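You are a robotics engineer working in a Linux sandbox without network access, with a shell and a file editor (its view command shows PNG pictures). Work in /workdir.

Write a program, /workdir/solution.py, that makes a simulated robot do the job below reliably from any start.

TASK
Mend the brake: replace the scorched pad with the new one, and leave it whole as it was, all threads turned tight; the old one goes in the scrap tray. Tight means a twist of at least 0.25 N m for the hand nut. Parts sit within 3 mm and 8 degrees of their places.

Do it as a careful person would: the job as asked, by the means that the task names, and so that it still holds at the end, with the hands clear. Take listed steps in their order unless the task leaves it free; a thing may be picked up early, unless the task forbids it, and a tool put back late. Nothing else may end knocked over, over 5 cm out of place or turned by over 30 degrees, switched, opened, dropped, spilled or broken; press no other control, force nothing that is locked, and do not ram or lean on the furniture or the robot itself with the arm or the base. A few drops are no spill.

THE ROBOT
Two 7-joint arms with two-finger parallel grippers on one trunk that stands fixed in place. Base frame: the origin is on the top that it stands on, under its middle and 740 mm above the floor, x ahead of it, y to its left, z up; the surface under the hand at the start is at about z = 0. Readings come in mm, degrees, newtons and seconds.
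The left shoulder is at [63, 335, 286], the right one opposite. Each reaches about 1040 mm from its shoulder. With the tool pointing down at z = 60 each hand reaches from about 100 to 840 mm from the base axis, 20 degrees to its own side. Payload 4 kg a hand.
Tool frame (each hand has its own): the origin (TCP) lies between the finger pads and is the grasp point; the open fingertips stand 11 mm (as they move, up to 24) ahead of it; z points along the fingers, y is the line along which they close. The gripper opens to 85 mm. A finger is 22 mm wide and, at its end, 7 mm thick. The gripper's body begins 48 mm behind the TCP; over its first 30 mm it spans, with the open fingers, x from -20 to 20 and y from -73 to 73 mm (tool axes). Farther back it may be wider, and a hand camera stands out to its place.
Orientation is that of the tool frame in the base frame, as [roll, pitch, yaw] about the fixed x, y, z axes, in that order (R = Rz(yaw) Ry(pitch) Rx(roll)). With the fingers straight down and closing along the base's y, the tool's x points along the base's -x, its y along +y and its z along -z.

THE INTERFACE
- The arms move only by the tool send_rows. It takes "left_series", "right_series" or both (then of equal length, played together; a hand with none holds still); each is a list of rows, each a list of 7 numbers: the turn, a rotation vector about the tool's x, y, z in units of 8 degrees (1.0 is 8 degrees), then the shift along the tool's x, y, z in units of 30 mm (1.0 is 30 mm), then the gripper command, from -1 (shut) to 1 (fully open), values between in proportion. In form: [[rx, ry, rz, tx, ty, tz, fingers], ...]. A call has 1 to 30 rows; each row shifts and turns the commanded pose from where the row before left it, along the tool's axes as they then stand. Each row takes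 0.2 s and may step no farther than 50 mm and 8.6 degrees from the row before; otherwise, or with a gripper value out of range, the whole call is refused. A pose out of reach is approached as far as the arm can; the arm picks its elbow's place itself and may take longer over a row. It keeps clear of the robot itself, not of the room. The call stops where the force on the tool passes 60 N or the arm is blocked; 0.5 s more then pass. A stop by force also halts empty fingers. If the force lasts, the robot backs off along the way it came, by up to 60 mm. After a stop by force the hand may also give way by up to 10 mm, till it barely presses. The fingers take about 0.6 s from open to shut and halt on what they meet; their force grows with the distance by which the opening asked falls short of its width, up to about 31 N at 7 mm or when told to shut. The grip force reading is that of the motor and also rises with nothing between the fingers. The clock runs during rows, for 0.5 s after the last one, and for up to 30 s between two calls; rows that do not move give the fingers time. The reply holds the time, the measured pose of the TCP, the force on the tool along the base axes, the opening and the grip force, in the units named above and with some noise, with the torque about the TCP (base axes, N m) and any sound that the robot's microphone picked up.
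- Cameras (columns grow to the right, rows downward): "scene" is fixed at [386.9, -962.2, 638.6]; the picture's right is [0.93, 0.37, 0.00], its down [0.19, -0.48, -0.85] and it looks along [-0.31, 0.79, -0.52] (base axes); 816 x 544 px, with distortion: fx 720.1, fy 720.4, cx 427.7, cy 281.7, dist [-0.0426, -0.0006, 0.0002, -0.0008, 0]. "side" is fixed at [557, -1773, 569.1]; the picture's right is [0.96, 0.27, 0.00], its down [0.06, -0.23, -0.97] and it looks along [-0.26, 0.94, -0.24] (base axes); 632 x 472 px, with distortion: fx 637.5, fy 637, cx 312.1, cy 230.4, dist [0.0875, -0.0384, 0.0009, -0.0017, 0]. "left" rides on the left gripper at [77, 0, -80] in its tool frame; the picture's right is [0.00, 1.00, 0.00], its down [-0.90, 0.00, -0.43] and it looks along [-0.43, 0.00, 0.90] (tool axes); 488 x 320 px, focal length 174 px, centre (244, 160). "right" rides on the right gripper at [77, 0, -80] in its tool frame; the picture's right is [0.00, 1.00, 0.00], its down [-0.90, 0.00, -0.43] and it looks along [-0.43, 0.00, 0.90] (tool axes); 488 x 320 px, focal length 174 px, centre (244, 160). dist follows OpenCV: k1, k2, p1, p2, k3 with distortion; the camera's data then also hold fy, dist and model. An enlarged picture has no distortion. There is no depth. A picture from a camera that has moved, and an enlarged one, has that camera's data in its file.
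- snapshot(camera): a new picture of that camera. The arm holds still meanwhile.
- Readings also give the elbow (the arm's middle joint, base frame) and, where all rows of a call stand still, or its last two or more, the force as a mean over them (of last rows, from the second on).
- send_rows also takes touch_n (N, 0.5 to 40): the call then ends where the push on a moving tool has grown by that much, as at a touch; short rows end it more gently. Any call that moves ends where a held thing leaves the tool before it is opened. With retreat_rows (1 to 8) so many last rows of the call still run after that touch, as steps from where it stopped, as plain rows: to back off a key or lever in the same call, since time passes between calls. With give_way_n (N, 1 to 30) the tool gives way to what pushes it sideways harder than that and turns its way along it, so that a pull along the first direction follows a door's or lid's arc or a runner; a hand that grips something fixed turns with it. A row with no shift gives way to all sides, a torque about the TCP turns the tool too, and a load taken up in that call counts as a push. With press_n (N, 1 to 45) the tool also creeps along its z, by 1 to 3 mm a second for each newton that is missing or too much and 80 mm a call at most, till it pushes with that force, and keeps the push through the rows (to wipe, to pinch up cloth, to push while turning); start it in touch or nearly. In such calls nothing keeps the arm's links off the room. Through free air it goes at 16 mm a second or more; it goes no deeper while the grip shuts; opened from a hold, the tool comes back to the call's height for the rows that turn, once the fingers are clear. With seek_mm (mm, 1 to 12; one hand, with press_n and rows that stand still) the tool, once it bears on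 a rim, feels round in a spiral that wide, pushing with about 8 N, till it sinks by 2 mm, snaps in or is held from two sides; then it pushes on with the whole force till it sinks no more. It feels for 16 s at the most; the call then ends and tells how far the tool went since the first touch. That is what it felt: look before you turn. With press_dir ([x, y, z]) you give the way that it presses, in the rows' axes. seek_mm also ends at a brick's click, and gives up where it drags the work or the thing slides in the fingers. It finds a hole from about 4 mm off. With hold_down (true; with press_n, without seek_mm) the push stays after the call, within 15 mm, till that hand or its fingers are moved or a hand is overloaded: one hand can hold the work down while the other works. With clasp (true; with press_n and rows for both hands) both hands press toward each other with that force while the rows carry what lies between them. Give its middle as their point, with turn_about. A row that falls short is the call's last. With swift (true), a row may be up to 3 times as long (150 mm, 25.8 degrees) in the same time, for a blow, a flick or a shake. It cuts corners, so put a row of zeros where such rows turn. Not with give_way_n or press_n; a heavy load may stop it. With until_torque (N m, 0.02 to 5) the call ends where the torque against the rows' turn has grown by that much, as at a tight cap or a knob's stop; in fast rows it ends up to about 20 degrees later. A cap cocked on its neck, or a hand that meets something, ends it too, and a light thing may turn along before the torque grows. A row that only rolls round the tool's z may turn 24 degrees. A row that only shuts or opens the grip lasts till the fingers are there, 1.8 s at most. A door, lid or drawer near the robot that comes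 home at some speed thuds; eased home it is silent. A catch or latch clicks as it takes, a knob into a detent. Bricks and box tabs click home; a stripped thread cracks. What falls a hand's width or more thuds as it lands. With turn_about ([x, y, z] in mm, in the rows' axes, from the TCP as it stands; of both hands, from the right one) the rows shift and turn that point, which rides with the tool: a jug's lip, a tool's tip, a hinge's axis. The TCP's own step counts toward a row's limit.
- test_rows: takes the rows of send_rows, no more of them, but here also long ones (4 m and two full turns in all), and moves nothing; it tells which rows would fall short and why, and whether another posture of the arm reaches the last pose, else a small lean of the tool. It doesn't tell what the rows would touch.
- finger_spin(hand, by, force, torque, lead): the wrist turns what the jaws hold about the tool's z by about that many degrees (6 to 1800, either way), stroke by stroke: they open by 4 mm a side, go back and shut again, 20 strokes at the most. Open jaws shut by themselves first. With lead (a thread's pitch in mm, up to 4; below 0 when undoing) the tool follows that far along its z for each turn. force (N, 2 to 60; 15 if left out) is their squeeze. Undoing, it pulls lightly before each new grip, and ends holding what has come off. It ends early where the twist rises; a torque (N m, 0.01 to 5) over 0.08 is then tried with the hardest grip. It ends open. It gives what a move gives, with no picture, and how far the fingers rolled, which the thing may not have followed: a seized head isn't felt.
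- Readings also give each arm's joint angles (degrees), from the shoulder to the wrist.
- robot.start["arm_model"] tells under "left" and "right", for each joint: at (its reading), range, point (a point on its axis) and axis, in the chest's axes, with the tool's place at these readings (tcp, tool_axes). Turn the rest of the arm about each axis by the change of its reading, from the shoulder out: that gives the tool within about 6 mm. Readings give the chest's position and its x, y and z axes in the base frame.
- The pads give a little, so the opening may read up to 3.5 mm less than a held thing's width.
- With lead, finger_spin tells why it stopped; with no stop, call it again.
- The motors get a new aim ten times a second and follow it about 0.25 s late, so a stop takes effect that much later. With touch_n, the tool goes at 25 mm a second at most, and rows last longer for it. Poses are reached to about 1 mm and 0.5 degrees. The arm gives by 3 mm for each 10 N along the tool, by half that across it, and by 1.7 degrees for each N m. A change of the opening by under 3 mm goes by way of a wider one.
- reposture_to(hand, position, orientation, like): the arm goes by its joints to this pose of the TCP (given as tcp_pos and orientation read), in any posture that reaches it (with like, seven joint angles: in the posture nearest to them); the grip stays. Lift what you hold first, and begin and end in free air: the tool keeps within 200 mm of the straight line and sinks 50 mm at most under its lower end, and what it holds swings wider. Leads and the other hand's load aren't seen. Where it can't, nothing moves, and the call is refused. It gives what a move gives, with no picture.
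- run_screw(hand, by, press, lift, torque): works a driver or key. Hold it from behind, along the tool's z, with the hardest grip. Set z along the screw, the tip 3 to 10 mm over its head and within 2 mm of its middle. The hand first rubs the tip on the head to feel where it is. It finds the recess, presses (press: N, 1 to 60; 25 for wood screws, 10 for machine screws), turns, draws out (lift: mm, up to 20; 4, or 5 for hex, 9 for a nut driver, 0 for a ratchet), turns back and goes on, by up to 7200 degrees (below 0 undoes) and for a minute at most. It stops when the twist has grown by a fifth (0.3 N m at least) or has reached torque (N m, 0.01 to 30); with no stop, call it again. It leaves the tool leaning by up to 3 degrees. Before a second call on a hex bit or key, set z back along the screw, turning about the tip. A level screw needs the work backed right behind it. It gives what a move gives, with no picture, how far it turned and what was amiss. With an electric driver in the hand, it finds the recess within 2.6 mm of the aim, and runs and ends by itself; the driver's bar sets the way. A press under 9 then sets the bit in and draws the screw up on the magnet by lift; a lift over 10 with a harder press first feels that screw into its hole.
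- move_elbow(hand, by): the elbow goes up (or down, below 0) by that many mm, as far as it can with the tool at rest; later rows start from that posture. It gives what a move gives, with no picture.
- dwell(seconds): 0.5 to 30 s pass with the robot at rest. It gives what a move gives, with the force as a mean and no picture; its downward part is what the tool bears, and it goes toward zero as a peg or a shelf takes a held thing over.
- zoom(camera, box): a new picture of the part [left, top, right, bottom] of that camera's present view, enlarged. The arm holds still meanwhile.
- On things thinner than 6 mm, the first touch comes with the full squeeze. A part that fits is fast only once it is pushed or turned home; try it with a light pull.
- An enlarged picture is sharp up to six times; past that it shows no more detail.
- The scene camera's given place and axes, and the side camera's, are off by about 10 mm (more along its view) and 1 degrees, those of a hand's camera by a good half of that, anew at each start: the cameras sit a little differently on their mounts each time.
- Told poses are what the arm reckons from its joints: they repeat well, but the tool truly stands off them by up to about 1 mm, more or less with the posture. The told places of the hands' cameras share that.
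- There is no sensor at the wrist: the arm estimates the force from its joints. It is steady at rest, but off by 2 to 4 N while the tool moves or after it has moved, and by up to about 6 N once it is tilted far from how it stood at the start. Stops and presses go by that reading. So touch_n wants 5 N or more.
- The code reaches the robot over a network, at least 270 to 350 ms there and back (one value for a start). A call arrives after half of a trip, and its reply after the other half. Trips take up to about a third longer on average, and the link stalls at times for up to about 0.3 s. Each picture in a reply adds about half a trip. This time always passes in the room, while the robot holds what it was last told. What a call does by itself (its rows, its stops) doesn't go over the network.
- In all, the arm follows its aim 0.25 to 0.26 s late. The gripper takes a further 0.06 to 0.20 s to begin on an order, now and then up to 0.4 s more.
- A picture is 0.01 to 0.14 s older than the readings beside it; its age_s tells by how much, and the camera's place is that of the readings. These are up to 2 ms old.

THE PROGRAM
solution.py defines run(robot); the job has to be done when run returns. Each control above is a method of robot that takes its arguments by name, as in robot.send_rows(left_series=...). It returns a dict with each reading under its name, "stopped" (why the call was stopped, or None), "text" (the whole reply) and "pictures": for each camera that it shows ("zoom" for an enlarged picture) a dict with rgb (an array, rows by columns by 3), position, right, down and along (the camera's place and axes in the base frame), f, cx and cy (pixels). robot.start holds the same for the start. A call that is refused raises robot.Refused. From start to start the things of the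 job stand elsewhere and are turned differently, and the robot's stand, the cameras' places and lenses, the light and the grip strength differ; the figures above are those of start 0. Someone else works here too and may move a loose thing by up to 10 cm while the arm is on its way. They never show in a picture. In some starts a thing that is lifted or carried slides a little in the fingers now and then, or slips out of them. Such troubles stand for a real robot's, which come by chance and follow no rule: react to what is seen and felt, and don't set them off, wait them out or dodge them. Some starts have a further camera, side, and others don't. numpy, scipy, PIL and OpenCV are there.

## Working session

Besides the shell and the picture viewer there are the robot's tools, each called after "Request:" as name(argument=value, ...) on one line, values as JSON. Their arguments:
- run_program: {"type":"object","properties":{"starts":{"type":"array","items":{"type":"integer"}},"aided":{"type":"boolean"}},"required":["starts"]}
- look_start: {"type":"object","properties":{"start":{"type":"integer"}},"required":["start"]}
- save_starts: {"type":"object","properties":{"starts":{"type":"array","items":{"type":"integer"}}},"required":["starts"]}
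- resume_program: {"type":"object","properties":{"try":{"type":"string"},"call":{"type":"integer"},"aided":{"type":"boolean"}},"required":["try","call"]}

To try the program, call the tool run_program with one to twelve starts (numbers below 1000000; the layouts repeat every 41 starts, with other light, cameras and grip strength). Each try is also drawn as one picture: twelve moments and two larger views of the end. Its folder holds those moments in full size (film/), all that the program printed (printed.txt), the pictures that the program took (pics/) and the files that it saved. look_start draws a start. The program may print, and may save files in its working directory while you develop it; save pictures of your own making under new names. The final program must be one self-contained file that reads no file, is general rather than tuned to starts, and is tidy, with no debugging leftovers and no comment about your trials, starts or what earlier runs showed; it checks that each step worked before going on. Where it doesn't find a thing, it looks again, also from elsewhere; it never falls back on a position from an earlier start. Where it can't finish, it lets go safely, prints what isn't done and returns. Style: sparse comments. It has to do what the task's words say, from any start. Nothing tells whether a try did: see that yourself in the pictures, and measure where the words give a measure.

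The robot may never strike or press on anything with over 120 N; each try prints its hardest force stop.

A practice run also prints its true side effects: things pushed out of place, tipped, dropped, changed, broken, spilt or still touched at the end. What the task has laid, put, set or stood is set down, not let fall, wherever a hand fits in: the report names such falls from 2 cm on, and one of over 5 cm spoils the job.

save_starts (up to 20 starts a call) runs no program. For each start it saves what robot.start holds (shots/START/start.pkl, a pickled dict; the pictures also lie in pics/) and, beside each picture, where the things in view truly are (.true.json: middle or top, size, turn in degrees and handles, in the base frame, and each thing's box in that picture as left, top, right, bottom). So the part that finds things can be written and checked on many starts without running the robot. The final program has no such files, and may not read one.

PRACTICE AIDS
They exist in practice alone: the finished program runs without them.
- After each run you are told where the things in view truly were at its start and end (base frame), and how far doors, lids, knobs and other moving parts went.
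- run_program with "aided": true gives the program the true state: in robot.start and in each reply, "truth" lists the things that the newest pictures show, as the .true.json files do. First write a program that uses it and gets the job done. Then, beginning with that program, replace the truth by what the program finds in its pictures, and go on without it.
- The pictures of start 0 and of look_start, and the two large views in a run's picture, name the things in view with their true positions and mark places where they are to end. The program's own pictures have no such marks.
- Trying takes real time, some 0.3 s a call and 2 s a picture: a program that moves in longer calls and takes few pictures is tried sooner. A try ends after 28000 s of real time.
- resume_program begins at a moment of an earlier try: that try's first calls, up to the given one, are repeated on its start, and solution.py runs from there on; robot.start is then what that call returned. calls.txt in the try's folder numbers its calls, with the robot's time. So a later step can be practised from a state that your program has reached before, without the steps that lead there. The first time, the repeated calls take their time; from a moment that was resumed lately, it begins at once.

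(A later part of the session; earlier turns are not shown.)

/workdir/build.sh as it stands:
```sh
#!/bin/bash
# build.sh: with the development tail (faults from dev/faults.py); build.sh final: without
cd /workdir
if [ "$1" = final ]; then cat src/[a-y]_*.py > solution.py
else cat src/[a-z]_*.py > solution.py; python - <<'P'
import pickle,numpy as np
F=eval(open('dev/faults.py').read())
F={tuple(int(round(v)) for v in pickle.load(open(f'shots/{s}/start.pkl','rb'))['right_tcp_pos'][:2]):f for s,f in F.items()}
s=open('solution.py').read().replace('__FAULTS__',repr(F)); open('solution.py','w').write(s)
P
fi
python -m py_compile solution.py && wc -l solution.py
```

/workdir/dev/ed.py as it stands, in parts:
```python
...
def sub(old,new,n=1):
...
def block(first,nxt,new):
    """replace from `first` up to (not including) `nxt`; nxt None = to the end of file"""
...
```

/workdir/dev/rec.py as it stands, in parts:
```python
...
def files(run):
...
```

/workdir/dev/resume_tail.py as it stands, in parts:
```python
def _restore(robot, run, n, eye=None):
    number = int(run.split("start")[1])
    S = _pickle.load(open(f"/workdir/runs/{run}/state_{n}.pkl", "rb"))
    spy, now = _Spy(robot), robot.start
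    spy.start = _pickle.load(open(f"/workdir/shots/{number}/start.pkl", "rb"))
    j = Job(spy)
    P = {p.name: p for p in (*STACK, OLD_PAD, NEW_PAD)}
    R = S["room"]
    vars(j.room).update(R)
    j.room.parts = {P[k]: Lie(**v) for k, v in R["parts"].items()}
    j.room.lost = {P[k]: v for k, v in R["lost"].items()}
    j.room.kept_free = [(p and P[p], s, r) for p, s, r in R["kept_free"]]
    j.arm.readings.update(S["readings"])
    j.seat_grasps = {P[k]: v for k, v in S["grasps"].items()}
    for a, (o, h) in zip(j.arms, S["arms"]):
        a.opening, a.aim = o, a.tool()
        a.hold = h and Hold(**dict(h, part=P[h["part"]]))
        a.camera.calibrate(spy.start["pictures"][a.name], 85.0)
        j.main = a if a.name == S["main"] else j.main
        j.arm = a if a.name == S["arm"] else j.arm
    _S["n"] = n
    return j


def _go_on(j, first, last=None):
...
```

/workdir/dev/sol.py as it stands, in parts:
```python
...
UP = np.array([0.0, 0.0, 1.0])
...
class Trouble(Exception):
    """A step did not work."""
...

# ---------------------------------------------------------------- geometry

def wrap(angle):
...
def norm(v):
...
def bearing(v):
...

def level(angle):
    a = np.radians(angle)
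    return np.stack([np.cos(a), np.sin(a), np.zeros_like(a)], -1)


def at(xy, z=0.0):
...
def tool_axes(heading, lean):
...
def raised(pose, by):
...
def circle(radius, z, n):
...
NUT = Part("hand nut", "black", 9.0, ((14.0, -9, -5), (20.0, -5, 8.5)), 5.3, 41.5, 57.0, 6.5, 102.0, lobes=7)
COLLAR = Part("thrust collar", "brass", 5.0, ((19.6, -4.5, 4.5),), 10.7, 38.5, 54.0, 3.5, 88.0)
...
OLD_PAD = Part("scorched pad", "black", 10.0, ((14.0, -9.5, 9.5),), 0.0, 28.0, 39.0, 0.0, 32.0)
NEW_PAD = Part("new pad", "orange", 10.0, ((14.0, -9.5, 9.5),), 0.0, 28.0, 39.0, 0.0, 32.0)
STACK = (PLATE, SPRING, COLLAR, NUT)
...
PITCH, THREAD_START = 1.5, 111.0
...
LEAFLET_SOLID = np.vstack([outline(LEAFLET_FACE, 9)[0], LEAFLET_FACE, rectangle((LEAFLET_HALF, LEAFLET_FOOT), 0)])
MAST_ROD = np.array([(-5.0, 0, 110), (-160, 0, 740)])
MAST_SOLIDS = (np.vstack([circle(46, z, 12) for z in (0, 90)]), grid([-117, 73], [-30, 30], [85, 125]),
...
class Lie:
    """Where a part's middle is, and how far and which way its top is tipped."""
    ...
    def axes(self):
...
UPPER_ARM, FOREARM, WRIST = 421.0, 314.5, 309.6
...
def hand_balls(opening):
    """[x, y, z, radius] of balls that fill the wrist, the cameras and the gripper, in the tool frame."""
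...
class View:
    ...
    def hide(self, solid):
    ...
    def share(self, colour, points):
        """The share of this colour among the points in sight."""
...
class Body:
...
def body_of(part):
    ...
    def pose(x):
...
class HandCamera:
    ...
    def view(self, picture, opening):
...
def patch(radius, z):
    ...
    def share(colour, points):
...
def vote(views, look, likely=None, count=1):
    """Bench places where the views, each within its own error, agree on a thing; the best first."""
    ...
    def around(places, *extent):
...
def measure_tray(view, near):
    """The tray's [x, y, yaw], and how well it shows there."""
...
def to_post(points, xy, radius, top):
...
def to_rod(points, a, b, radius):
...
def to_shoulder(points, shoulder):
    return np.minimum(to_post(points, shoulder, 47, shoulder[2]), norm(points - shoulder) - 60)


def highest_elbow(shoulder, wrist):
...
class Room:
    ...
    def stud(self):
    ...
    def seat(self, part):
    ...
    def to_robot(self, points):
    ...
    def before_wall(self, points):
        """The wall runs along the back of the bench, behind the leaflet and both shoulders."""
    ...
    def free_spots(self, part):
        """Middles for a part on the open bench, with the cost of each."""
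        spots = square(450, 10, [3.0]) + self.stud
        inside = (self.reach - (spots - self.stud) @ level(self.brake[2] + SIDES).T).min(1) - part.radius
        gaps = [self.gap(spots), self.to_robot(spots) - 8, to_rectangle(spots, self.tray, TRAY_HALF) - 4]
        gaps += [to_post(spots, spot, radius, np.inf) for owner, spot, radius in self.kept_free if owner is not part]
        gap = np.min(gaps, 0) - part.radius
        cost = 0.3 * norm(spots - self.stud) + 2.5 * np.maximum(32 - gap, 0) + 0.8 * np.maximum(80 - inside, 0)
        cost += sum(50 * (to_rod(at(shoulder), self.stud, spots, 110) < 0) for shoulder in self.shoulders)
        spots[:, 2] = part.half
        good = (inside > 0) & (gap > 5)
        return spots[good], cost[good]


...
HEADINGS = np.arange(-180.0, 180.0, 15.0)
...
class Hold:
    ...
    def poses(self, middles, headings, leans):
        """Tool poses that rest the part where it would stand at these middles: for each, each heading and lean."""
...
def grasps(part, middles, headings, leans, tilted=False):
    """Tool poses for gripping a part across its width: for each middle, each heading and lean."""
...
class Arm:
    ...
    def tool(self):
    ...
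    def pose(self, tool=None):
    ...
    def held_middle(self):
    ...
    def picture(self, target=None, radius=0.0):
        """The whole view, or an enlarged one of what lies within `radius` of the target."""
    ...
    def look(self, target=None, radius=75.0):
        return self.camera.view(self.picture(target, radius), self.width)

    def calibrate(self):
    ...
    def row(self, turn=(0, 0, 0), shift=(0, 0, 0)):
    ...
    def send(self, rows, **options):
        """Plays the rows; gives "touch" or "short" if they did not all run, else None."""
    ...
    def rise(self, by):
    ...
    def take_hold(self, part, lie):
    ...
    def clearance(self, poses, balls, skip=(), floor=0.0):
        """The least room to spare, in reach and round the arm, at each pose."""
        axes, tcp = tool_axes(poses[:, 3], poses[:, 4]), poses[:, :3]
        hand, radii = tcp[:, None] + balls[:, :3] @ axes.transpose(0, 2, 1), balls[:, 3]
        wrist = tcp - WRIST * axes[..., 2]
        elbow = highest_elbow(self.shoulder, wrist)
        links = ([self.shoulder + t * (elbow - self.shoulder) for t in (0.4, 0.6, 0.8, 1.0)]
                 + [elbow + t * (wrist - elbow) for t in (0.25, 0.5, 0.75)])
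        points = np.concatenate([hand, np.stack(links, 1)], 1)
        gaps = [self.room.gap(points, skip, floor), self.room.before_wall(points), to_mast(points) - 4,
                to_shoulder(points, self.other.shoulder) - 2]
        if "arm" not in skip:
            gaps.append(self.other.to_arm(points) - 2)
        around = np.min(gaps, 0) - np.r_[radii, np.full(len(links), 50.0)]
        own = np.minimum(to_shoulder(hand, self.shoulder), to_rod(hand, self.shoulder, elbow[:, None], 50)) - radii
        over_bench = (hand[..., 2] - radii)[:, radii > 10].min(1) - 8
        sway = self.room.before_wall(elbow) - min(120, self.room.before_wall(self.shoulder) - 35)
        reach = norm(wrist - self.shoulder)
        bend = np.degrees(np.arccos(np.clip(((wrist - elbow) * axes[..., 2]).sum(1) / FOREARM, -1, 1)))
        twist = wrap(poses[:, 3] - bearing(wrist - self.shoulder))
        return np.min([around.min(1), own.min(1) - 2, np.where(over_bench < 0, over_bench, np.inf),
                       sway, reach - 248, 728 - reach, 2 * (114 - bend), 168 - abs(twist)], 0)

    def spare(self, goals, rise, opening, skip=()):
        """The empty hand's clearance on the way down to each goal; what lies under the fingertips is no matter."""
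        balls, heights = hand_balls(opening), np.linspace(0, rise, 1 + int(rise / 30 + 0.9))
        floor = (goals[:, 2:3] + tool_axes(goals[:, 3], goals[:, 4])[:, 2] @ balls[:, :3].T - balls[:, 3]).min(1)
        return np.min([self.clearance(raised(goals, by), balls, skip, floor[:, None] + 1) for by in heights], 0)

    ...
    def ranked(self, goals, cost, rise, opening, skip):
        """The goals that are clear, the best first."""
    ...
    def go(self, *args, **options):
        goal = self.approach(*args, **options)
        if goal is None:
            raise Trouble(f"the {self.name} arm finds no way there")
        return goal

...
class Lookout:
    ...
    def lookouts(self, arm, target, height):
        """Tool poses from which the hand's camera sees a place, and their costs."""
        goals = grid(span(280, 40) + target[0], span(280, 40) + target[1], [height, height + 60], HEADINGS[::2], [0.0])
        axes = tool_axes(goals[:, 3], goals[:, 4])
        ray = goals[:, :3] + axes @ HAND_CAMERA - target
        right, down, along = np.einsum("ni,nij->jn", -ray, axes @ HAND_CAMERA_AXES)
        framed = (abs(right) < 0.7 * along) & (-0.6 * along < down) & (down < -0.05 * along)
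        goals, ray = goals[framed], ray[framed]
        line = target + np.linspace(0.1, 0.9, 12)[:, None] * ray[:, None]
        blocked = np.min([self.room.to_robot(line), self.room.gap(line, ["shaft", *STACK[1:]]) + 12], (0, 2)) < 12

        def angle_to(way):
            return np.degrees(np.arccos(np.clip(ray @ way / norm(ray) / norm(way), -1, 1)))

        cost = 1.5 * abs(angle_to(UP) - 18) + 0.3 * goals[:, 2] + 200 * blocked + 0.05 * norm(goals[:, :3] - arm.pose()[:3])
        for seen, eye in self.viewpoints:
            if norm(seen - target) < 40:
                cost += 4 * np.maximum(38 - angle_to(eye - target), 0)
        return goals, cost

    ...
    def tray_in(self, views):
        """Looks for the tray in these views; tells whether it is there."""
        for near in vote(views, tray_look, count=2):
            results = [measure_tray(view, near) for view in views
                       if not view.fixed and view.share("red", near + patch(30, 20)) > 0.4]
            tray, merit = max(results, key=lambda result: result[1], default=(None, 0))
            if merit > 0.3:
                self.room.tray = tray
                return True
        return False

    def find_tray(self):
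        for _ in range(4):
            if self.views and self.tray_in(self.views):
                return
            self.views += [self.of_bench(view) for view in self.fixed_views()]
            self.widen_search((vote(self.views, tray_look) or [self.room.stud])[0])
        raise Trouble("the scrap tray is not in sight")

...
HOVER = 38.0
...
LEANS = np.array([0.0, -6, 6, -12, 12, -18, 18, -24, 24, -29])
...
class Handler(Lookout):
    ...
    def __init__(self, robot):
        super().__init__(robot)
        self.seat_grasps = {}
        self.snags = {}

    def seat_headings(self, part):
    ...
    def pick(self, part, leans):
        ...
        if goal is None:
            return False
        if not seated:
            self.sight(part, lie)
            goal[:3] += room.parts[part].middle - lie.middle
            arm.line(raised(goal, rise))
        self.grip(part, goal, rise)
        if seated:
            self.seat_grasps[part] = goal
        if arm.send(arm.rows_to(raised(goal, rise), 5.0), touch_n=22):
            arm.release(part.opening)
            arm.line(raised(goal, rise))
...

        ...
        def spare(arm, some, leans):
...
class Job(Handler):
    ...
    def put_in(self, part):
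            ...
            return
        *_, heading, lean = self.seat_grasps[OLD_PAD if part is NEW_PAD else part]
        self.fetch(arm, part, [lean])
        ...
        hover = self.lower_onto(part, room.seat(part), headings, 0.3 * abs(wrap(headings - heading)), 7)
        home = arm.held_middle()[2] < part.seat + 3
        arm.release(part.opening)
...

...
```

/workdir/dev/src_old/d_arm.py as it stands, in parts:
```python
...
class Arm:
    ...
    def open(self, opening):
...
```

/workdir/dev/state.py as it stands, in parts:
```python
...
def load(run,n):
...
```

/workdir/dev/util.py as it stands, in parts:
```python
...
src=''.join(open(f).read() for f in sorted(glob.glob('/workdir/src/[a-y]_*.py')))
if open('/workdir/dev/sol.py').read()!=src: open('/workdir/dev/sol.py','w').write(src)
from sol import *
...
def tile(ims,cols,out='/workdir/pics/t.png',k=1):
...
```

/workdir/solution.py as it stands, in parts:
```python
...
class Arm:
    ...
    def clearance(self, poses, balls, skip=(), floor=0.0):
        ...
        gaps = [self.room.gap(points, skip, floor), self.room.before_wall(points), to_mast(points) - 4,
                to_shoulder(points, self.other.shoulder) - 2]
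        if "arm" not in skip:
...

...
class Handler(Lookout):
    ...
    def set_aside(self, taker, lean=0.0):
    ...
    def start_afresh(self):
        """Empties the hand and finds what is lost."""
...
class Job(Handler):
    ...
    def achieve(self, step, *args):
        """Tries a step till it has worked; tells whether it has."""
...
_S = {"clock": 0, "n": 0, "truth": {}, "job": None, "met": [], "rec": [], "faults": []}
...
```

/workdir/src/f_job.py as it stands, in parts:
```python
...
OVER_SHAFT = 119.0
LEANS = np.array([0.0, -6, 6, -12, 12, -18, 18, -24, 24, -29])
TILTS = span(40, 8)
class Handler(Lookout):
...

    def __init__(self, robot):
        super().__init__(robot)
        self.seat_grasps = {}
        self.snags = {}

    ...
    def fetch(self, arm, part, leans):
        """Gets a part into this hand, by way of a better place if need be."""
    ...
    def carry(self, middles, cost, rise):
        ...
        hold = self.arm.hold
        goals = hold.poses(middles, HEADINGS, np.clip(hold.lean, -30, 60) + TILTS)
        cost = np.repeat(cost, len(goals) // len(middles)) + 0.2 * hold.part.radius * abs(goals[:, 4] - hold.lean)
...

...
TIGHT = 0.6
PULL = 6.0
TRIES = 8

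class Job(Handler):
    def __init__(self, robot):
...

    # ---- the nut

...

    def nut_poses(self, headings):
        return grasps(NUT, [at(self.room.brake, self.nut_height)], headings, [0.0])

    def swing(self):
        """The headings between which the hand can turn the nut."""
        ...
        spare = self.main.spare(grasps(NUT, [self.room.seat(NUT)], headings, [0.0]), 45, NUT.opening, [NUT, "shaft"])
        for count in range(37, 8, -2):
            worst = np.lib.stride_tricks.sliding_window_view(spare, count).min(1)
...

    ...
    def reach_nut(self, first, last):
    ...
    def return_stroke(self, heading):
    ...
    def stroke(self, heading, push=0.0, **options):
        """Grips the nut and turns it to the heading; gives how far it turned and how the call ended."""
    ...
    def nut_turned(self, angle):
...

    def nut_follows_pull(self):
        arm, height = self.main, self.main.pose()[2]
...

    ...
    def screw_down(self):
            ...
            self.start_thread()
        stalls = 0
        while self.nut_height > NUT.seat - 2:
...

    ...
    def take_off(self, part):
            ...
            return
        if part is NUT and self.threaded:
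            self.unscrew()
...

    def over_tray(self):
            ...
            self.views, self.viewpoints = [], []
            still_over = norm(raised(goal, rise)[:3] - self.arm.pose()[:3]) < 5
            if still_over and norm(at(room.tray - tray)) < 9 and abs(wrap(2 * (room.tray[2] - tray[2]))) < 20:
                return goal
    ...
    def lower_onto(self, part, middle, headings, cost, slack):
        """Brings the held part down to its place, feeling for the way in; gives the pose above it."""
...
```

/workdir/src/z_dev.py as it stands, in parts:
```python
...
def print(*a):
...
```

```bash
cd /workdir && n=$(grep "stay put" runs/019_start127/log.txt | head -1 | cut -c2-4); dev/L 019_start127 $((n-12)) $((n+14)) 200; grep -n "align" runs/019_start127/log.txt | head -8;  echo; grep "align" runs/019_start158/log.txt | head -6; n=$(grep "come to rest" runs/019_start125/log.txt | head -1 | cut -c2-4); dev/L 019_start125 $((n-6)) $((n+8)) 200
```

```text
[126 292] vote 3 [array([ 450., -444.])]
[128 302] send l 29 [369.5, -203.9, 299.1] [-179.7 0.2 30.2] F [-1.8, 2.8, 1.7] w 27.20 
[129 302] vote 4 [array([ 456., -450.]), array([ 432., -384.])]
[129 302] align [ 462.7 -454.3 134. ] 0.60
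[129 302] align [ 464. -457.5 134.2] 0.97
[131 312] send l 30 [462.7, -418.1, 161.4] [179.8 -30.6 -63. ] F [-0.9, 1.3, -1.7] w 27.20 
[132 314] send l 2 [457.9, -444.9, 108.8] [-180. -32.2 -59.7] F [0.2, 1.5, 0.2] w 27.20 
[133 314] vote 1 [array([ 456., -444.]), array([ 408., -390.])]
[135 314] vote 3 [array([ 462., -438.])]
[137 322] send l 20 [300.9, -238.0, 299.9] [-179.8 0. -149.7] F [-0.8, 2.3, 0.9] w 27.20 
[138 322] vote 4 [array([ 456., -444.]), array([ 408., -390.])]
[138 322] align [ 462.1 -453.1 134.1] 0.75
[138 322] PRINT Setback: the scrap tray does not stay put.
[140 328] send l 8 [321.7, -223.8, 72.3] [-179.9 0.1 -134.8] F [-1.7, 0.8, 0.4] w 27.20 
[141 331] send l 12 {'touch_n': 7} [321.7, -224.5, 34.7] [-179.9 0.1 -134.8] F [-0.2, 1.1, 0.2] w 27.20 ["stopped in row 12 (left hand): touch
[141 331] felt 24.80 9.90 scorched pad [ 321.7 -224.5 9.9]
[142 333] send l 1 [321.7, -224.5, 34.6] [-179.9 0.1 -134.8] F [-0.3, 0.8, -0.3] w 39.10 
[143 334] send l 3 [321.1, -224.4, 73.5] [-179.9 0.1 -134.8] F [-0.3, 1.0, -0.9] w 39.10 
[144 334] shifted scorched pad [ 321.7 -224.5 10. ] 20 -> [ 321.5 -224.4 10. ] tilt 0/0 met 0.68 0.99 true ([322.0, -224.0, 10.0], 0, -78.0)
[146 337] send l 2 [321.5, -225.3, 71.8] [-179.9 0.1 -134.8] F [-0.5, 1.1, -0.2] w 39.10 
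[147 337] shifted scorched pad [ 321.5 -224.4 10. ] 12.00 -> [ 322. -224.7 10. ] tilt 0/0 met 0.68 0.99 true ([322.0, -224.0, 10.0], 0, -78.0)
[148 338] send l 1 [321.5, -225.3, 72.0] [-179.9 0.1 -134.8] F [-0.5, 0.9, -0.4] w 39.10 
[149 341] send l 10 {'touch_n': 8.0} [321.7, -224.9, 34.1] [-179.9 0.1 -134.8] F [-1.6, 1.7, 1.1] w 39.10 
[149 341] felt 34.13 -0.03 None None
[150 343] send l 1 [321.6, -224.9, 34.2] [-179.9 0.1 -134.8] F [-1.6, 1.9, 1.0] w 27.20 
[150 343] HOLD left scorched pad [-0.4 -0. 24.2] 0.00 27.20
[151 345] send l 8 {'touch_n': 22} [321.1, -225.1, 71.6] [-179.9 0.1 -134.8] F [-1.4, 1.3, -1.0] w 27.20 
15:[25 37] align [ 211.7 -282.7   44.1] 0.92
16:[25 37] align [ 208.9 -284.4   44.2] 0.92
17:[25 37] align [ 211.5 -286.    44.1] 0.92
21:[25 37] align [ 463.6 -460.6  134.3] 0.97
22:[25 37] align [ 465.1 -452.3  134.5] 0.73
23:[25 37] align [ 459.9 -450.6  133. ] 0.95
24:[25 37] align [ 465.5 -451.7  135.1] 0.95
25:[25 37] align [ 461.  -456.3  133.5] 0.92

[24 33] align [211.1 284.3  45.2] 0.93
[24 33] align [212.5 283.9  45.3] 0.93
[24 33] align [211.5 282.6  45.1] 0.94
[24 33] align [ 75.4 123.7  32.4] 0.97
[24 33] align [ 77.1 124.   33.3] 0.75
[24 33] align [ 75.3 124.3  33. ] 0.92
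[97 226] send r 15 {'touch_n': 8.0} [149.7, 50.3, 90.1] [179.9 0.1 149.8] F [-1.0, 0.1, 0.2] w 50.40 
[97 226] felt 89.64 0.46 None None
[98 227] send r 1 [149.6, 50.1, 89.8] [179.9 0.2 149.8] F [-2.0, 0.0, 0.2] w 34.90 
[98 227] HOLD right brake spring [-0. -0. 16.8] -0.00 34.90
[99 230] send r 12 {'touch_n': 22} [149.4, 50.0, 147.0] [179.9 0.1 149.8] F [-0.9, 0.8, -1.7] w 34.90 
[101 234] send r 8 [290.0, 129.4, 65.4] [-179.7 -0.1 135. ] F [-0.6, -0.7, 0.0] w 34.90 
[102 237] send r 13 {'touch_n': 7} [290.1, 129.6, 37.6] [-179.7 -0.1 135. ] F [-1.0, -0.4, 1.8] w 33.10 ["stopped in row 10 (right hand): touch
[102 237] felt 16.80 20.80 brake spring [290. 129.5 20.8]
[103 238] send r 2 [289.9, 130.3, 65.0] [-179.7 -0.1 135. ] F [-0.6, 0.3, 1.0] w 33.10 
[103 238] PRINT Setback: the brake spring does not come to rest there.
[105 241] send r 7 [60.6, 190.7, 65.3] [179.8 0.2 149.9] F [-0.3, -0.8, -0.5] w 33.10 
[106 244] send r 13 {'touch_n': 7} [59.9, 190.7, 37.5] [179.9 0.1 150. ] F [-1.0, -0.2, 1.6] w 33.10 ["stopped in row 10 (right hand): touch
[106 244] felt 16.80 20.70 brake spring [ 60. 190.7 20.7]
[107 245] send r 1 [59.9, 190.8, 37.5] [179.9 0.1 150. ] F [-1.3, 0.1, 1.0] w 50.40 
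[108 246] send r 2 [59.8, 190.5, 64.4] [179.9 0.1 149.9] F [-0.6, -0.7, 0.4] w 50.40 
[109 246] shifted brake spring [ 60. 190.7 10. ] 20 -> [ 59.9 190.8 10. ] tilt 0/0 met 0.65 1.00 true ([60.0, 191.0, 10.0], 0, -102.0)
[109 246] STEP take_off pressure plate
[111 250] send r 8 [149.5, 49.6, 150.1] [-180. -0.1 134.9] F [-0.6, 0.4, 1.6] w 53.60 
```

```bash
cd /workdir && dev/L 019_start127 108 127 200; cd dev; python - <<'P'
from rec import *
F=files('019_start127')
print([n for n in F if 110<n<140])
ims=[]
for n in F:
    if 115<n<139 and ('left' in F[n] or 'right' in F[n]):
        im=cv2.imread(F[n]+'.png'); cv2.putText(im,str(n),(5,20),0,.7,(0,255,255),2); ims.append(im)
tile(ims,3)
P
```

```text
[108 267] send l 1 [62.0, -183.5, 31.8] [179.9 -0.1 -30. ] F [-2.0, 2.7, 0.2] w 52.70 
[109 268] send l 3 [61.2, -183.6, 69.0] [179.9 -0.1 -30. ] F [-1.6, 2.0, -0.8] w 52.70 
[110 268] shifted pressure plate [ 62.5 -183.6 10.5] 20 -> [ 62.6 -184.7 10.5] tilt 0/0 met 0.61 0.99 true ([63.0, -183.0, 11.0], 0, 5.0)
[110 268] STEP find_scorched_pad
[112 273] send l 13 [211.0, -243.9, 164.2] [-179.9 0. -30.1] F [-1.1, 1.3, -1.1] w 52.70 
[113 273] align [ 211. -284.7 14.2] 0.83
[113 273] STEP scrap
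[115 277] send l 12 [199.6, -325.6, 94.3] [ 180. 0. -101.6] F [-0.6, 1.3, -0.3] w 38.80 
[116 280] send l 10 {'touch_n': 8.0} [200.6, -326.3, 56.3] [ 180. 0. -101.5] F [-0.9, 0.5, 1.2] w 38.80 
[116 280] felt 56.13 0.17 None None
[117 282] send l 1 [200.1, -326.3, 56.8] [ 180. -0.1 -101.5] F [-1.0, 0.3, 1.1] w 27.20 
[117 282] HOLD left scorched pad [ 0. 0. 24.8] -0.00 27.20
[118 284] send l 8 {'touch_n': 22} [200.3, -325.7, 94.2] [ 180. -0.1 -101.6] F [-1.6, 1.3, -0.5] w 27.20 
[120 288] send l 9 [458.4, -448.0, 108.1] [179.8 -32.2 -59.7] F [-0.6, 1.4, 0.1] w 27.20 
[121 288] vote 1 [array([ 414., -396.]), array([ 480., -456.])]
[121 288] align [ 410.6 -418.8 112.4] 0.23
[121 288] align [ 466.4 -450.4 133.9] 0.83
[123 292] send l 3 [458.0, -440.5, 108.8] [179.9 -32.3 -44.7] F [-0.7, 1.2, 0.2] w 27.20 
[124 292] vote 1 [array([ 450., -444.]), array([ 504., -492.])]
[124 292] align [ 481.4 -466.6 134.4] 0.58
[126 292] vote 3 [array([ 450., -444.])]
[113, 121, 124, 125, 126, 129, 133, 134, 135, 138]
```

View /workdir/pics/t.png

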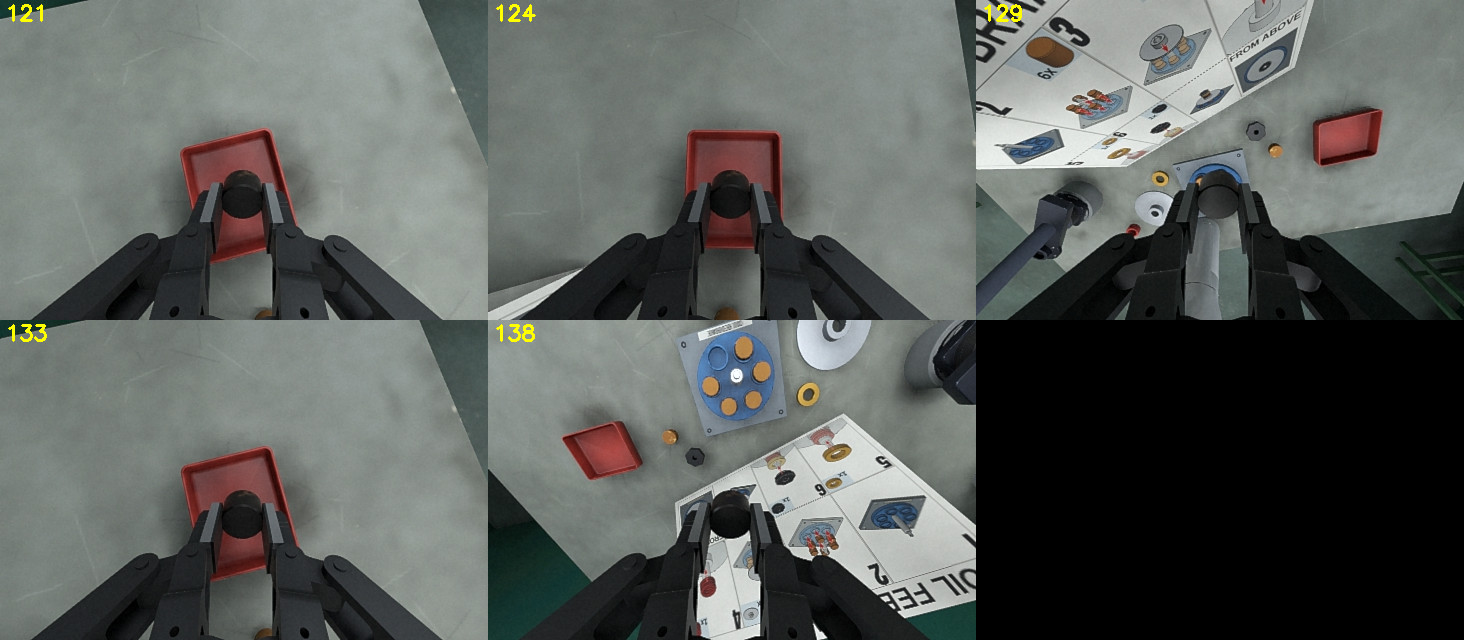

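```bash
cd /workdir && cp -r src src_019 && python - <<'P'
import sys; sys.path.insert(0,'/workdir/dev')
from ed import *
# A: arm's base with its rounded foot
sub('''    return np.minimum(to_post(points, shoulder, 47, shoulder[2]), norm(points - shoulder) - 60)''',
    '''    return np.minimum(to_rod(points, at(shoulder, 40), shoulder, 47), norm(points - shoulder) - 60)''')
sub('''self.to_robot(spots) - 8,''','''self.to_robot(spots + 50 * UP) - 8,''')
sub('''MAST_ROD = np.array''','''ARM_BASE = np.vstack([circle(46, z, 16) for z in range(0, 200, 20)])
MAST_ROD = np.array''')
# B
sub('''        sway = self.room.before_wall(elbow)''','''        by_base = to_shoulder(tcp - 115 * axes[..., 2], self.other.shoulder) - 62
        sway = self.room.before_wall(elbow)''')
sub('''        twist = wrap(poses[:, 3] - bearing(wrist - self.shoulder))
        return np.min([around.min(1), own.min(1) - 2, np.where(over_bench < 0, over_bench, np.inf),
                       sway, reach - 248, 728 - reach, 2 * (114 - bend), 168 - abs(twist)], 0)''',
'''        out = bearing(wrist - self.shoulder)
        # bent the other way, the wrist flips over and keeps the elbow down
        inward = np.degrees((np.cross(wrist - elbow, axes[..., 2]) * level(out + 90)).sum(1) / FOREARM)
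        return np.min([around.min(1), own.min(1) - 2, np.where(over_bench < 0, over_bench, np.inf), by_base, sway,
                       reach - 248, 728 - reach, 2 * (114 - bend), 2 * (inward - 3), 168 - abs(wrap(poses[:, 3] - out))], 0)''')
# C
sub('''-24, 24, -29])''','''-24, 24, -30, -36])''')
sub('''np.clip(hold.lean, -30, 60) + TILTS''','''np.clip(hold.lean, -36, 60) + TILTS''')
# D
sub('''        return self.camera.view(self.picture(target, radius), self.width)
''','''        view = self.camera.view(self.picture(target, radius), self.width)
        for shoulder in self.room.shoulders:
            if target is not None and norm(at(target - shoulder)) < 85:
                view.hide(ARM_BASE + at(shoulder))
        if self.hold:
            view.hide(body_of(self.hold.part).points @ tool_axes(0.0, self.hold.lean) @ self.tool()[0].T + self.held_middle())
        return view
''')
# E
block('''    def __init__(self, robot):
        super().__init__(robot)
        self.threaded = True
''','''    # ---- the nut''','')
sub('''    def nut_poses(self''','''    def nut_on_stud(self):
        lie = self.room.parts[NUT]
        return not lie.tilt and norm(at(lie.middle) - self.room.stud) < 5

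    def nut_poses(self''')
block('''    def nut_follows_pull(self):''','''        stalls = 0''','''    def nut_lifts_off(self):
        """Pulls lightly. A nut that follows is taken up off the stud."""
        arm, height = self.main, self.main.pose()[2]
        arm.send([arm.row(shift=(0, 0, arm.aim[1][2] - height - PULL))] + [arm.row()] * 3)
        if arm.pose()[2] - height < 0.55 * PULL:
            return False
        arm.take_hold(NUT, Lie(arm.pose()[:3] + (THREAD_START - height) * UP))
        arm.rise(OVER_SHAFT + NUT.half - THREAD_START - PULL)
        return True

    def unscrew(self):
        low, high = self.swing()
        self.reach_nut(low, high)
        left_to_turn = 360 * (max(THREAD_START - self.nut_height, 0) / PITCH + 3)
        while left_to_turn > 0:
            self.return_stroke(low)
            angle, ended = self.stroke(high)
            if angle < 20:
                raise Trouble("the hand cannot turn the nut")
            left_to_turn -= angle
            self.nut_turned(angle)
            if ended:
                high = low + angle - 8
            if self.nut_height > LOOSE and self.nut_lifts_off():
                return
        raise Trouble("the nut does not come off")

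    def start_thread(self, low, high):
        arm = self.main
        if self.nut_on_stud():
            self.reach_nut(high, low + 30)
        else:
            self.fetch(arm, NUT, [0.0])
            headings = np.linspace(low + 30, high, 8)
            self.lower_onto(NUT, at(self.room.brake, THREAD_START), headings, high - headings, 5)
            arm.hold, self.room.parts[NUT] = None, Lie(at(self.room.brake, THREAD_START))
        angle, _ = self.stroke(low, push=4.0)
        if self.nut_lifts_off():
            raise Trouble("the nut has not caught the thread")
        self.nut_turned(angle)

    def screw_down(self):
        arm, (low, high) = self.main, self.swing()
        if self.nut_on_stud() and self.nut_height < LOOSE:
            self.reach_nut(high, low)
        else:
            self.start_thread(low, high)
''')
sub('''PULL = 6.0
''','''LOOSE = THREAD_START - 1.2      # a nut above this may be off its thread
PULL = 6.0
''')
sub('''if part is NUT and self.threaded:''','''if part is NUT and self.nut_on_stud():''')
# G
sub('''for count in range(37, 8, -2):''','''for count in range(31, 8, -2):''')
# H
sub('''self.arm.pose()[:3]) < 5
            if still_over and norm(at(room.tray - tray)) < 9 and''','''self.arm.pose()[:3]) < 12
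            if still_over and norm(at(room.tray - tray)) < 12 and''')
sub('''        for near in vote(views, tray_look, count=2):''','''        last = [] if self.room.tray is None else [at(self.room.tray)]
        for near in last + vote(views, tray_look, count=2):''')
P
sed -n '/^class Job/,/def nut_poses/p' src/f_job.py
```

```text
class Job(Handler):
    # ---- the nut

    @property
    def nut_height(self):
        return self.room.parts[NUT].middle[2]

    def nut_on_stud(self):
        lie = self.room.parts[NUT]
        return not lie.tilt and norm(at(lie.middle) - self.room.stud) < 5

    def nut_poses(self, headings):
```

```bash
cd /workdir && python - <<'P'
import sys; sys.path.insert(0,'/workdir/dev')
from ed import *
block('''        last = [] if self.room.tray is None''','''    def find_tray''','''        nears = vote(views, tray_look, count=2) + ([] if self.room.tray is None else [at(self.room.tray)])
        results = [measure_tray(view, near) for near in nears for view in views
                   if not view.fixed and view.share("red", near + patch(30, 20)) > 0.4]
        tray, merit = max(results, key=lambda result: result[1], default=(None, 0))
        if merit > 0.3:
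            self.room.tray = tray
        return merit > 0.3

''')
sub('''# ---------------------------------------------------------------- geometry''','''class NoWay(Trouble):
    """No route leads to where an arm is wanted."""


# ---------------------------------------------------------------- geometry''')
sub('''raise Trouble(f"the {self.name} arm finds no way there")''','''raise NoWay(f"the {self.name} arm finds no way there")''')
sub('''        self.seat_grasps = {}
''','''        self.seat_grasps = {part: (0.0, [0.0]) for part in (*STACK, OLD_PAD)}       # heading, leans
''')
sub('''            self.seat_grasps[part] = goal
''','''            self.seat_grasps[part] = goal[3], sorted(leans, key=lambda lean: abs(lean - goal[4]))
''')
block('''        *_, heading, lean = self.seat_grasps''','''        home = arm''','''        heading, leans = self.seat_grasps[OLD_PAD if part is NEW_PAD else part]
        self.fetch(arm, part, leans[:1])
        headings = self.seat_headings(part)
        try:
            hover = self.lower_onto(part, room.seat(part), headings, 0.3 * abs(wrap(headings - heading)), 7)
        except NoWay:
            leans.append(leans.pop(0))
            raise
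''')
P
sed -i 's/    j.seat_grasps = {P\[k\]: v for k, v in S\["grasps"\].items()}/    j.seat_grasps.update({P[k]: v if isinstance(v, tuple) else (v[3], [v[4]]) for k, v in S["grasps"].items()})/' dev/resume_tail.py
cd dev && python - <<'P'
from state import *
j=load('019_start158',161); a=j.arm; room=j.room; a.hold=None
g=grasps(OLD_PAD,[room.pocket],j.seat_headings(OLD_PAD),LEANS[:5])
print(np.c_[g,a.spare(g,HOVER,39.,[OLD_PAD,'pads'])])
print(a.ranked(g,3*abs(g[:,4]),HOVER,39.,[OLD_PAD,'pads'])[:4])
# sign check of the wrist bend
j=load('019_start135',89); a=j.arm
for p in ([37.6,226.2,85.5,-102.1,-24.],[37.6,226.2,85.5,-102.1,0.],[37.6,226.2,85.5,-102.1,-45.]):
    poses=np.array([p]); axes=tool_axes(poses[:,3],poses[:,4]); w=poses[:,:3]-WRIST*axes[...,2]; e=highest_elbow(a.shoulder,w)
    print(np.degrees((np.cross(w-e,axes[...,2])*level(bearing(w-a.shoulder)+90)).sum(1)/FOREARM))
g=grasps(COLLAR,[[50,284,5]],HEADINGS,LEANS); s=a.spare(g,HOVER,54.,[COLLAR]); print(np.c_[g,s][s>-3])
P
```

```text
[[168.5 294.7  56.1 161.3   0.  -39.1]
 [166.1 295.5  56.  161.3  -6.  -52.8]
 [170.9 293.9  56.  161.3   6.  -24.4]
 [163.7 296.3  55.6 161.3 -12.  -65.3]
 [173.2 293.1  55.6 161.3  12.  -10.2]
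 [168.5 294.7  56.1 165.3   0.  -38.6]
 [166.  295.4  56.  165.3  -6.  -51.7]
 [170.9 294.1  56.  165.3   6.  -24.1]
 [163.6 296.   55.6 165.3 -12.  -60.9]
 [173.3 293.5  55.6 165.3  12.  -10. ]
 [168.5 294.7  56.1 169.3   0.  -36.5]
 [166.  295.2  56.  169.3  -6.  -47.6]
 [171.  294.3  56.  169.3   6.  -22.9]
 [163.5 295.7  55.6 169.3 -12.  -53.3]
 [173.4 293.8  55.6 169.3  12.   -9.3]
 [168.5 294.7  56.1 341.3   0.    4.9]
 [170.9 293.9  56.  341.3  -6.    9.8]
 [166.1 295.5  56.  341.3   6.  -14. ]
 [173.2 293.1  55.6 341.3 -12.    1. ]
 [163.7 296.3  55.6 341.3  12.  -42.3]
 [168.5 294.7  56.1 345.3   0.    4.9]
 [170.9 294.1  56.  345.3  -6.    9.8]
 [166.  295.4  56.  345.3   6.  -13.9]
 [173.3 293.5  55.6 345.3 -12.    0.9]
 [163.6 296.   55.6 345.3  12.  -40.6]
 [168.5 294.7  56.1 349.3   0.    4.9]
 [171.  294.3  56.  349.3  -6.    9.8]
 [166.  295.2  56.  349.3   6.  -13.7]
 [173.4 293.8  55.6 349.3 -12.    1. ]
 [163.5 295.7  55.6 349.3  12.  -39.7]]
[[168.5 294.7  56.1 349.3   0. ]
 [168.5 294.7  56.1 345.3   0. ]
 [168.5 294.7  56.1 341.3   0. ]
 [171.  294.3  56.  349.3  -6. ]]
[12.7]
[46.4]
[-25.8]
[]
```

```bash
cd /workdir && python - <<'P'
import sys; sys.path.insert(0,'/workdir/dev')
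from ed import *
block('''        by_base = to_shoulder''','''    def spare(self''','''        by_base = [to_shoulder(tcp - back * axes[..., 2], self.other.shoulder) - r for back, r in ((115, 62), (230, 57))]
        sway = self.room.before_wall(elbow) - min(120, self.room.before_wall(self.shoulder) - 35)
        ahead, forearm = wrist - self.shoulder, wrist - elbow
        bend = 114 - angle_between(forearm, axes[..., 2])
        # where the tool can come in line with the forearm, the wrist may flip over
        flip = 2 + angle_between(ahead, axes[..., 2]) - angle_between(ahead, forearm)
        twist = 168 - abs(wrap(poses[:, 3] - bearing(ahead)))
        return np.min([around.min(1), own.min(1) - 2, np.where(over_bench < 0, over_bench, np.inf), *by_base, sway,
                       norm(ahead) - 248, 728 - norm(ahead), 2 * bend, 2 * flip, twist], 0)

''')
sub('''def level(angle):''','''def angle_between(a, b):
    return np.degrees(np.arctan2(norm(np.cross(a, b)), (a * b).sum(-1)))


def level(angle):''')
sub('''
        def angle_to(way):
            return np.degrees(np.arccos(np.clip(ray @ way / norm(ray) / norm(way), -1, 1)))

        cost = 1.5 * abs(angle_to(UP) - 18) + 0.3 * goals[:, 2] + 200 * blocked + 0.05 * norm(goals[:, :3] - arm.pose()[:3])
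''','''        cost = 1.5 * abs(angle_between(ray, UP) - 18) + 200 * blocked
        cost += 0.3 * goals[:, 2] + 0.05 * norm(goals[:, :3] - arm.pose()[:3])
''')
sub('''38 - angle_to(eye - target)''','''38 - angle_between(ray, eye - target)''')
P
cat > dev/terms.py <<'P'
from state import *
import sol
def terms(a,pose,opening,skip,floor=0.):
    real=np.min; got=[]
    class NP:
        def __getattr__(s,k): return getattr(np,k)
        def min(s,x,*a,**k): got.append(x); return real(x,*a,**k)
    sol.np=NP()
    try: a.clearance(np.array([pose]),hand_balls(opening),skip,floor)
    finally: sol.np=np
    names='around own bench base1 base2 sway near far bend flip twist'.split()
    g=[x for x in got if isinstance(x,list) and len(x) in(4,5) and np.ndim(x[0])==2 and np.shape(x[0])[1]>30][-1]
    r=np.r_[hand_balls(opening)[:,3],np.full(7,50.)]
    return ' '.join('%s %.0f'%(n,v[0]) for n,v in zip(names,got[-1]) if v[0]<30)+' | '+' '.join('%s %.0f#%d'%(n,(x[0]-r).min(),(x[0]-r).argmin()) for n,x in zip('things wall mast base arm'.split(),g) if (x[0]-r).min()<30)
P
cd dev && python - <<'P'
from terms import *
j=load('019_start135',89); a=j.arm
for h in (-105.,-90):
  for l in (-24.,-30,-36):
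    g=grasps(COLLAR,[[50,284,5]],[h],[l])[0]
    for up in (0,38): print(h,l,up,terms(a,raised(g,up),54.,[COLLAR]))
print(hand_balls(54.)[[6,7,8,9,10,11,12,13,14,15,16,17,18,19,20,21,22]])
P
```

```text
-105.0 -24.0 0 around -9 base1 -6 flip 27 twist 8 | things 21#21 base -9#11
-105.0 -24.0 38 around -9 base1 -6 twist 8 | base -9#11
-105.0 -30 0 around 4 base1 7 flip 4 twist 10 | things 19#18 base 4#11
-105.0 -30 38 around -1 base1 7 flip 14 twist 10 | base -1#29
-105.0 -36 0 around 6 base1 19 flip -18 twist 11 | things 16#18 mast 21#38 base 6#29
-105.0 -36 38 around 0 base1 19 flip -8 twist 11 | mast 23#38 base 0#29
-90 -24.0 0 around -9 base1 -7 flip 22 twist -11 | things 29#8 base -9#11
-90 -24.0 38 around -9 base1 -7 twist -11 | base -9#11
-90 -30 0 around 1 base1 6 flip -3 twist -11 | things 22#8 base 1#20
-90 -30 38 around -5 base1 6 flip 8 twist -11 | base -5#20
-90 -36 0 around 2 base1 18 flip -28 twist -11 | things 18#8 base 2#20
-90 -36 38 around -4 base1 18 flip -17 twist -11 | base -4#20
[[   0.     0.  -309.6   55. ]
 [   0.     0.   -66.    20. ]
 [  82.     0.   -92.    19. ]
 [  85.     0.  -112.    19. ]
 [  55.     0.  -100.    14. ]
 [ -44.     0.   -92.    13. ]
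 [ -44.     0.  -114.    13. ]
 [  58.     0.  -152.    22. ]
 [  58.   -28.  -152.    22. ]
 [   0.   -25.   -64.    21. ]
 [   0.   -47.6  -62.    21. ]
 [   0.   -39.   -27.5   17. ]
 [   0.   -34.    -8.5   11. ]
 [  -4.   -34.     4.5    7.5]
 [  -6.   -30.5   15.5    5. ]
 [   4.   -34.     4.5    7.5]
 [   6.   -30.5   15.5    5. ]]
```

```bash
cd /workdir && python - <<'P'
import sys; sys.path.insert(0,'/workdir/dev')
from ed import *
sub('''                to_shoulder(points, self.other.shoulder) - 2]''','''                to_shoulder(points, self.other.shoulder) + 1]''')
P
./build.sh && cat dev/resume_tail.py >> solution.py && cat >> solution.py <<'P'


def run(robot):
    j = _restore(robot, "019_start135", 89)
    _go_on(j, "take off the thrust collar", "take off the brake spring")
P
```

```text
2062 solution.py
```

Request:
resume_program(try="019_start135", call=89, aided=true)

```text
start 135: the program ran to its end; ended at 234 s after 20 calls; force stops 0; side effects: none; picture: runs/022_start135/film.png
truly, at the start (base frame, mm): new pad middle [227.0, 22.0, 10.0], turned -146.0 degrees; pad middle [150.0, 106.0, 32.0], turned -90.0 degrees; pad middle [188.0, 128.0, 32.0], turned -90.0 degrees; pad middle [188.0, 172.0, 32.0], turned -90.0 degrees; pad middle [150.0, 194.0, 32.0], turned -90.0 degrees; pad middle [112.0, 172.0, 32.0], turned -90.0 degrees; pressure plate middle [150.0, 150.0, 52.0], turned -90.0 degrees; brake spring middle [150.0, 150.0, 73.0], turned -90.0 degrees; thrust collar middle [150.0, 150.0, 88.0], turned -90.0 degrees; hand nut middle [150.0, 150.0, 102.0], turned -90.0 degrees; scorched pad middle [112.0, 128.0, 32.0], turned -90.0 degrees; scrap tray top [210.0, -150.0, 4.0], turned -90.0 degrees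; leaflet middle [476.0, 195.0, 133.0], turned -77.0 degrees; scrap tray middle [210.0, -150.0, 15.0], turned -90.0 degrees
truly, at the end (base frame, mm): new pad middle [227.0, 22.0, 10.0], turned -146.0 degrees; pad middle [150.0, 106.0, 32.0], turned -90.0 degrees; pad middle [188.0, 128.0, 32.0], turned -90.0 degrees; pad middle [150.0, 194.0, 32.0], turned -90.0 degrees; pad middle [112.0, 172.0, 32.0], turned -90.0 degrees; pressure plate middle [150.0, 150.0, 53.0], turned -90.0 degrees; brake spring middle [160.0, 10.0, 10.0], turned -75.0 degrees; thrust collar middle [50.0, 284.0, 5.0], turned -150.0 degrees; hand nut middle [291.0, 149.0, 9.0], turned 74.0 degrees; scorched pad middle [112.0, 128.0, 32.0], turned -90.0 degrees; scrap tray top [210.0, -150.0, 4.0], turned -90.0 degrees; scrap tray middle [210.0, -150.0, 15.0], turned -90.0 degrees; leaflet middle [476.0, 195.0, 133.0], turned -77.0 degrees
```

```bash
cd /workdir && dev/L 022_start135 0 120 200 | head -14
./build.sh && cat dev/resume_tail.py >> solution.py && cat >> solution.py <<'P'


def run(robot):
    j = _restore(robot, "019_start135", 89)
    j.start_afresh()
    j.achieve(lambda: (j.fetch(j.main, COLLAR, [0.0]), j.set_aside(j.main)))
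    _pickle.dump(_S["rec"], open("rec.pkl", "wb"))
P
```

```text
[0 0] mount [ 5.4 -4.9 4.9] met 0.83
[0 0] mount [ 4.4 3.6 -5.6] met 0.96
[89 0] STEP take_off thrust collar
[91 204] send r 7 [-31.8, 150.0, 300.5] [-179.9 0.3 179.9] F [-0.8, -1.7, -0.1] w 53.60 
[92 204] vote 1 [array([ 48., 282.]), array([-114., 438.])]
[94 207] send r 7 [47.7, 162.3, 189.2] [-179.9 0.2 150. ] F [-1.4, -0.9, 0.5] w 53.60 
[97 212] send r 17 [87.5, 121.8, 190.2] [179.8 0.1 29.9] F [-0.1, -0.6, 0.2] w 53.60 
[98 212] tumbled thrust collar 3753 -> 9 [ 49.4 283.2 6.5] tilt 0/0 [ 49.5 283.4 6.6] tilt 0/0 met 0.74 0.93 0.74 0.94 0.75 0.93 0.76 0.94 true ([50.0, 284.0, 5.0], 180, -150.0)
[98 212] STEP take_off brake spring
[100 217] send r 4 [150.3, 149.9, 145.9] [179.8 0.1 30.1] F [-0.3, 0.3, 0.7] w 49.60 
[101 221] send r 15 {'touch_n': 8.0} [150.1, 149.6, 90.4] [179.8 0.1 30.1] F [-0.4, -0.4, 1.0] w 49.60 
[101 221] felt 89.64 0.76 None None
[102 222] send r 1 [150.1, 149.7, 90.3] [179.8 0.1 30.1] F [-0.1, -0.3, 1.6] w 34.80 
[102 222] HOLD right brake spring [-0.1 -0. 17.3] 0.00 34.80
2062 solution.py
```

Request:
resume_program(try="019_start135", call=89, aided=true)

```text
start 135: the program ran to its end; ended at 678 s after 243 calls; force stops 0; side effects: none; picture: runs/023_start135/film.png
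truly, at the start (base frame, mm): new pad middle [227.0, 22.0, 10.0], turned -146.0 degrees; pad middle [150.0, 106.0, 32.0], turned -90.0 degrees; pad middle [188.0, 128.0, 32.0], turned -90.0 degrees; pad middle [188.0, 172.0, 32.0], turned -90.0 degrees; pad middle [150.0, 194.0, 32.0], turned -90.0 degrees; pad middle [112.0, 172.0, 32.0], turned -90.0 degrees; pressure plate middle [150.0, 150.0, 52.0], turned -90.0 degrees; brake spring middle [150.0, 150.0, 73.0], turned -90.0 degrees; thrust collar middle [150.0, 150.0, 88.0], turned -90.0 degrees; hand nut middle [150.0, 150.0, 102.0], turned -90.0 degrees; scorched pad middle [112.0, 128.0, 32.0], turned -90.0 degrees; scrap tray top [210.0, -150.0, 4.0], turned -90.0 degrees; leaflet middle [476.0, 195.0, 133.0], turned -77.0 degrees; scrap tray middle [210.0, -150.0, 15.0], turned -90.0 degrees
truly, at the end (base frame, mm): new pad middle [227.0, 22.0, 10.0], turned -146.0 degrees; pad middle [150.0, 106.0, 32.0], turned -90.0 degrees; pad middle [188.0, 128.0, 32.0], turned -90.0 degrees; pad middle [188.0, 172.0, 32.0], turned -90.0 degrees; pad middle [150.0, 194.0, 32.0], turned -90.0 degrees; pad middle [112.0, 172.0, 32.0], turned -90.0 degrees; pressure plate middle [150.0, 150.0, 53.0], turned -90.0 degrees; brake spring middle [150.0, 150.0, 73.0], turned -90.0 degrees; thrust collar middle [50.0, 284.0, 5.0], turned -150.0 degrees; hand nut middle [291.0, 149.0, 9.0], turned 74.0 degrees; scorched pad middle [112.0, 128.0, 32.0], turned -90.0 degrees; scrap tray top [210.0, -150.0, 4.0], turned -90.0 degrees; leaflet middle [476.0, 195.0, 133.0], turned -77.0 degrees; scrap tray middle [210.0, -150.0, 15.0], turned -90.0 degrees
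[104] Setback: the thrust collar is out of reach.
[131] Setback: the thrust collar is not to be found.
[161] Setback: the thrust collar is out of reach.
[199] Setback: the thrust collar is not to be found.
[225] Setback: the thrust collar is out of reach.
[252] Setback: the thrust collar is not to be found.
[287] Setback: the thrust collar is not to be found.
[332] Setback: the thrust collar is not to be found.
```

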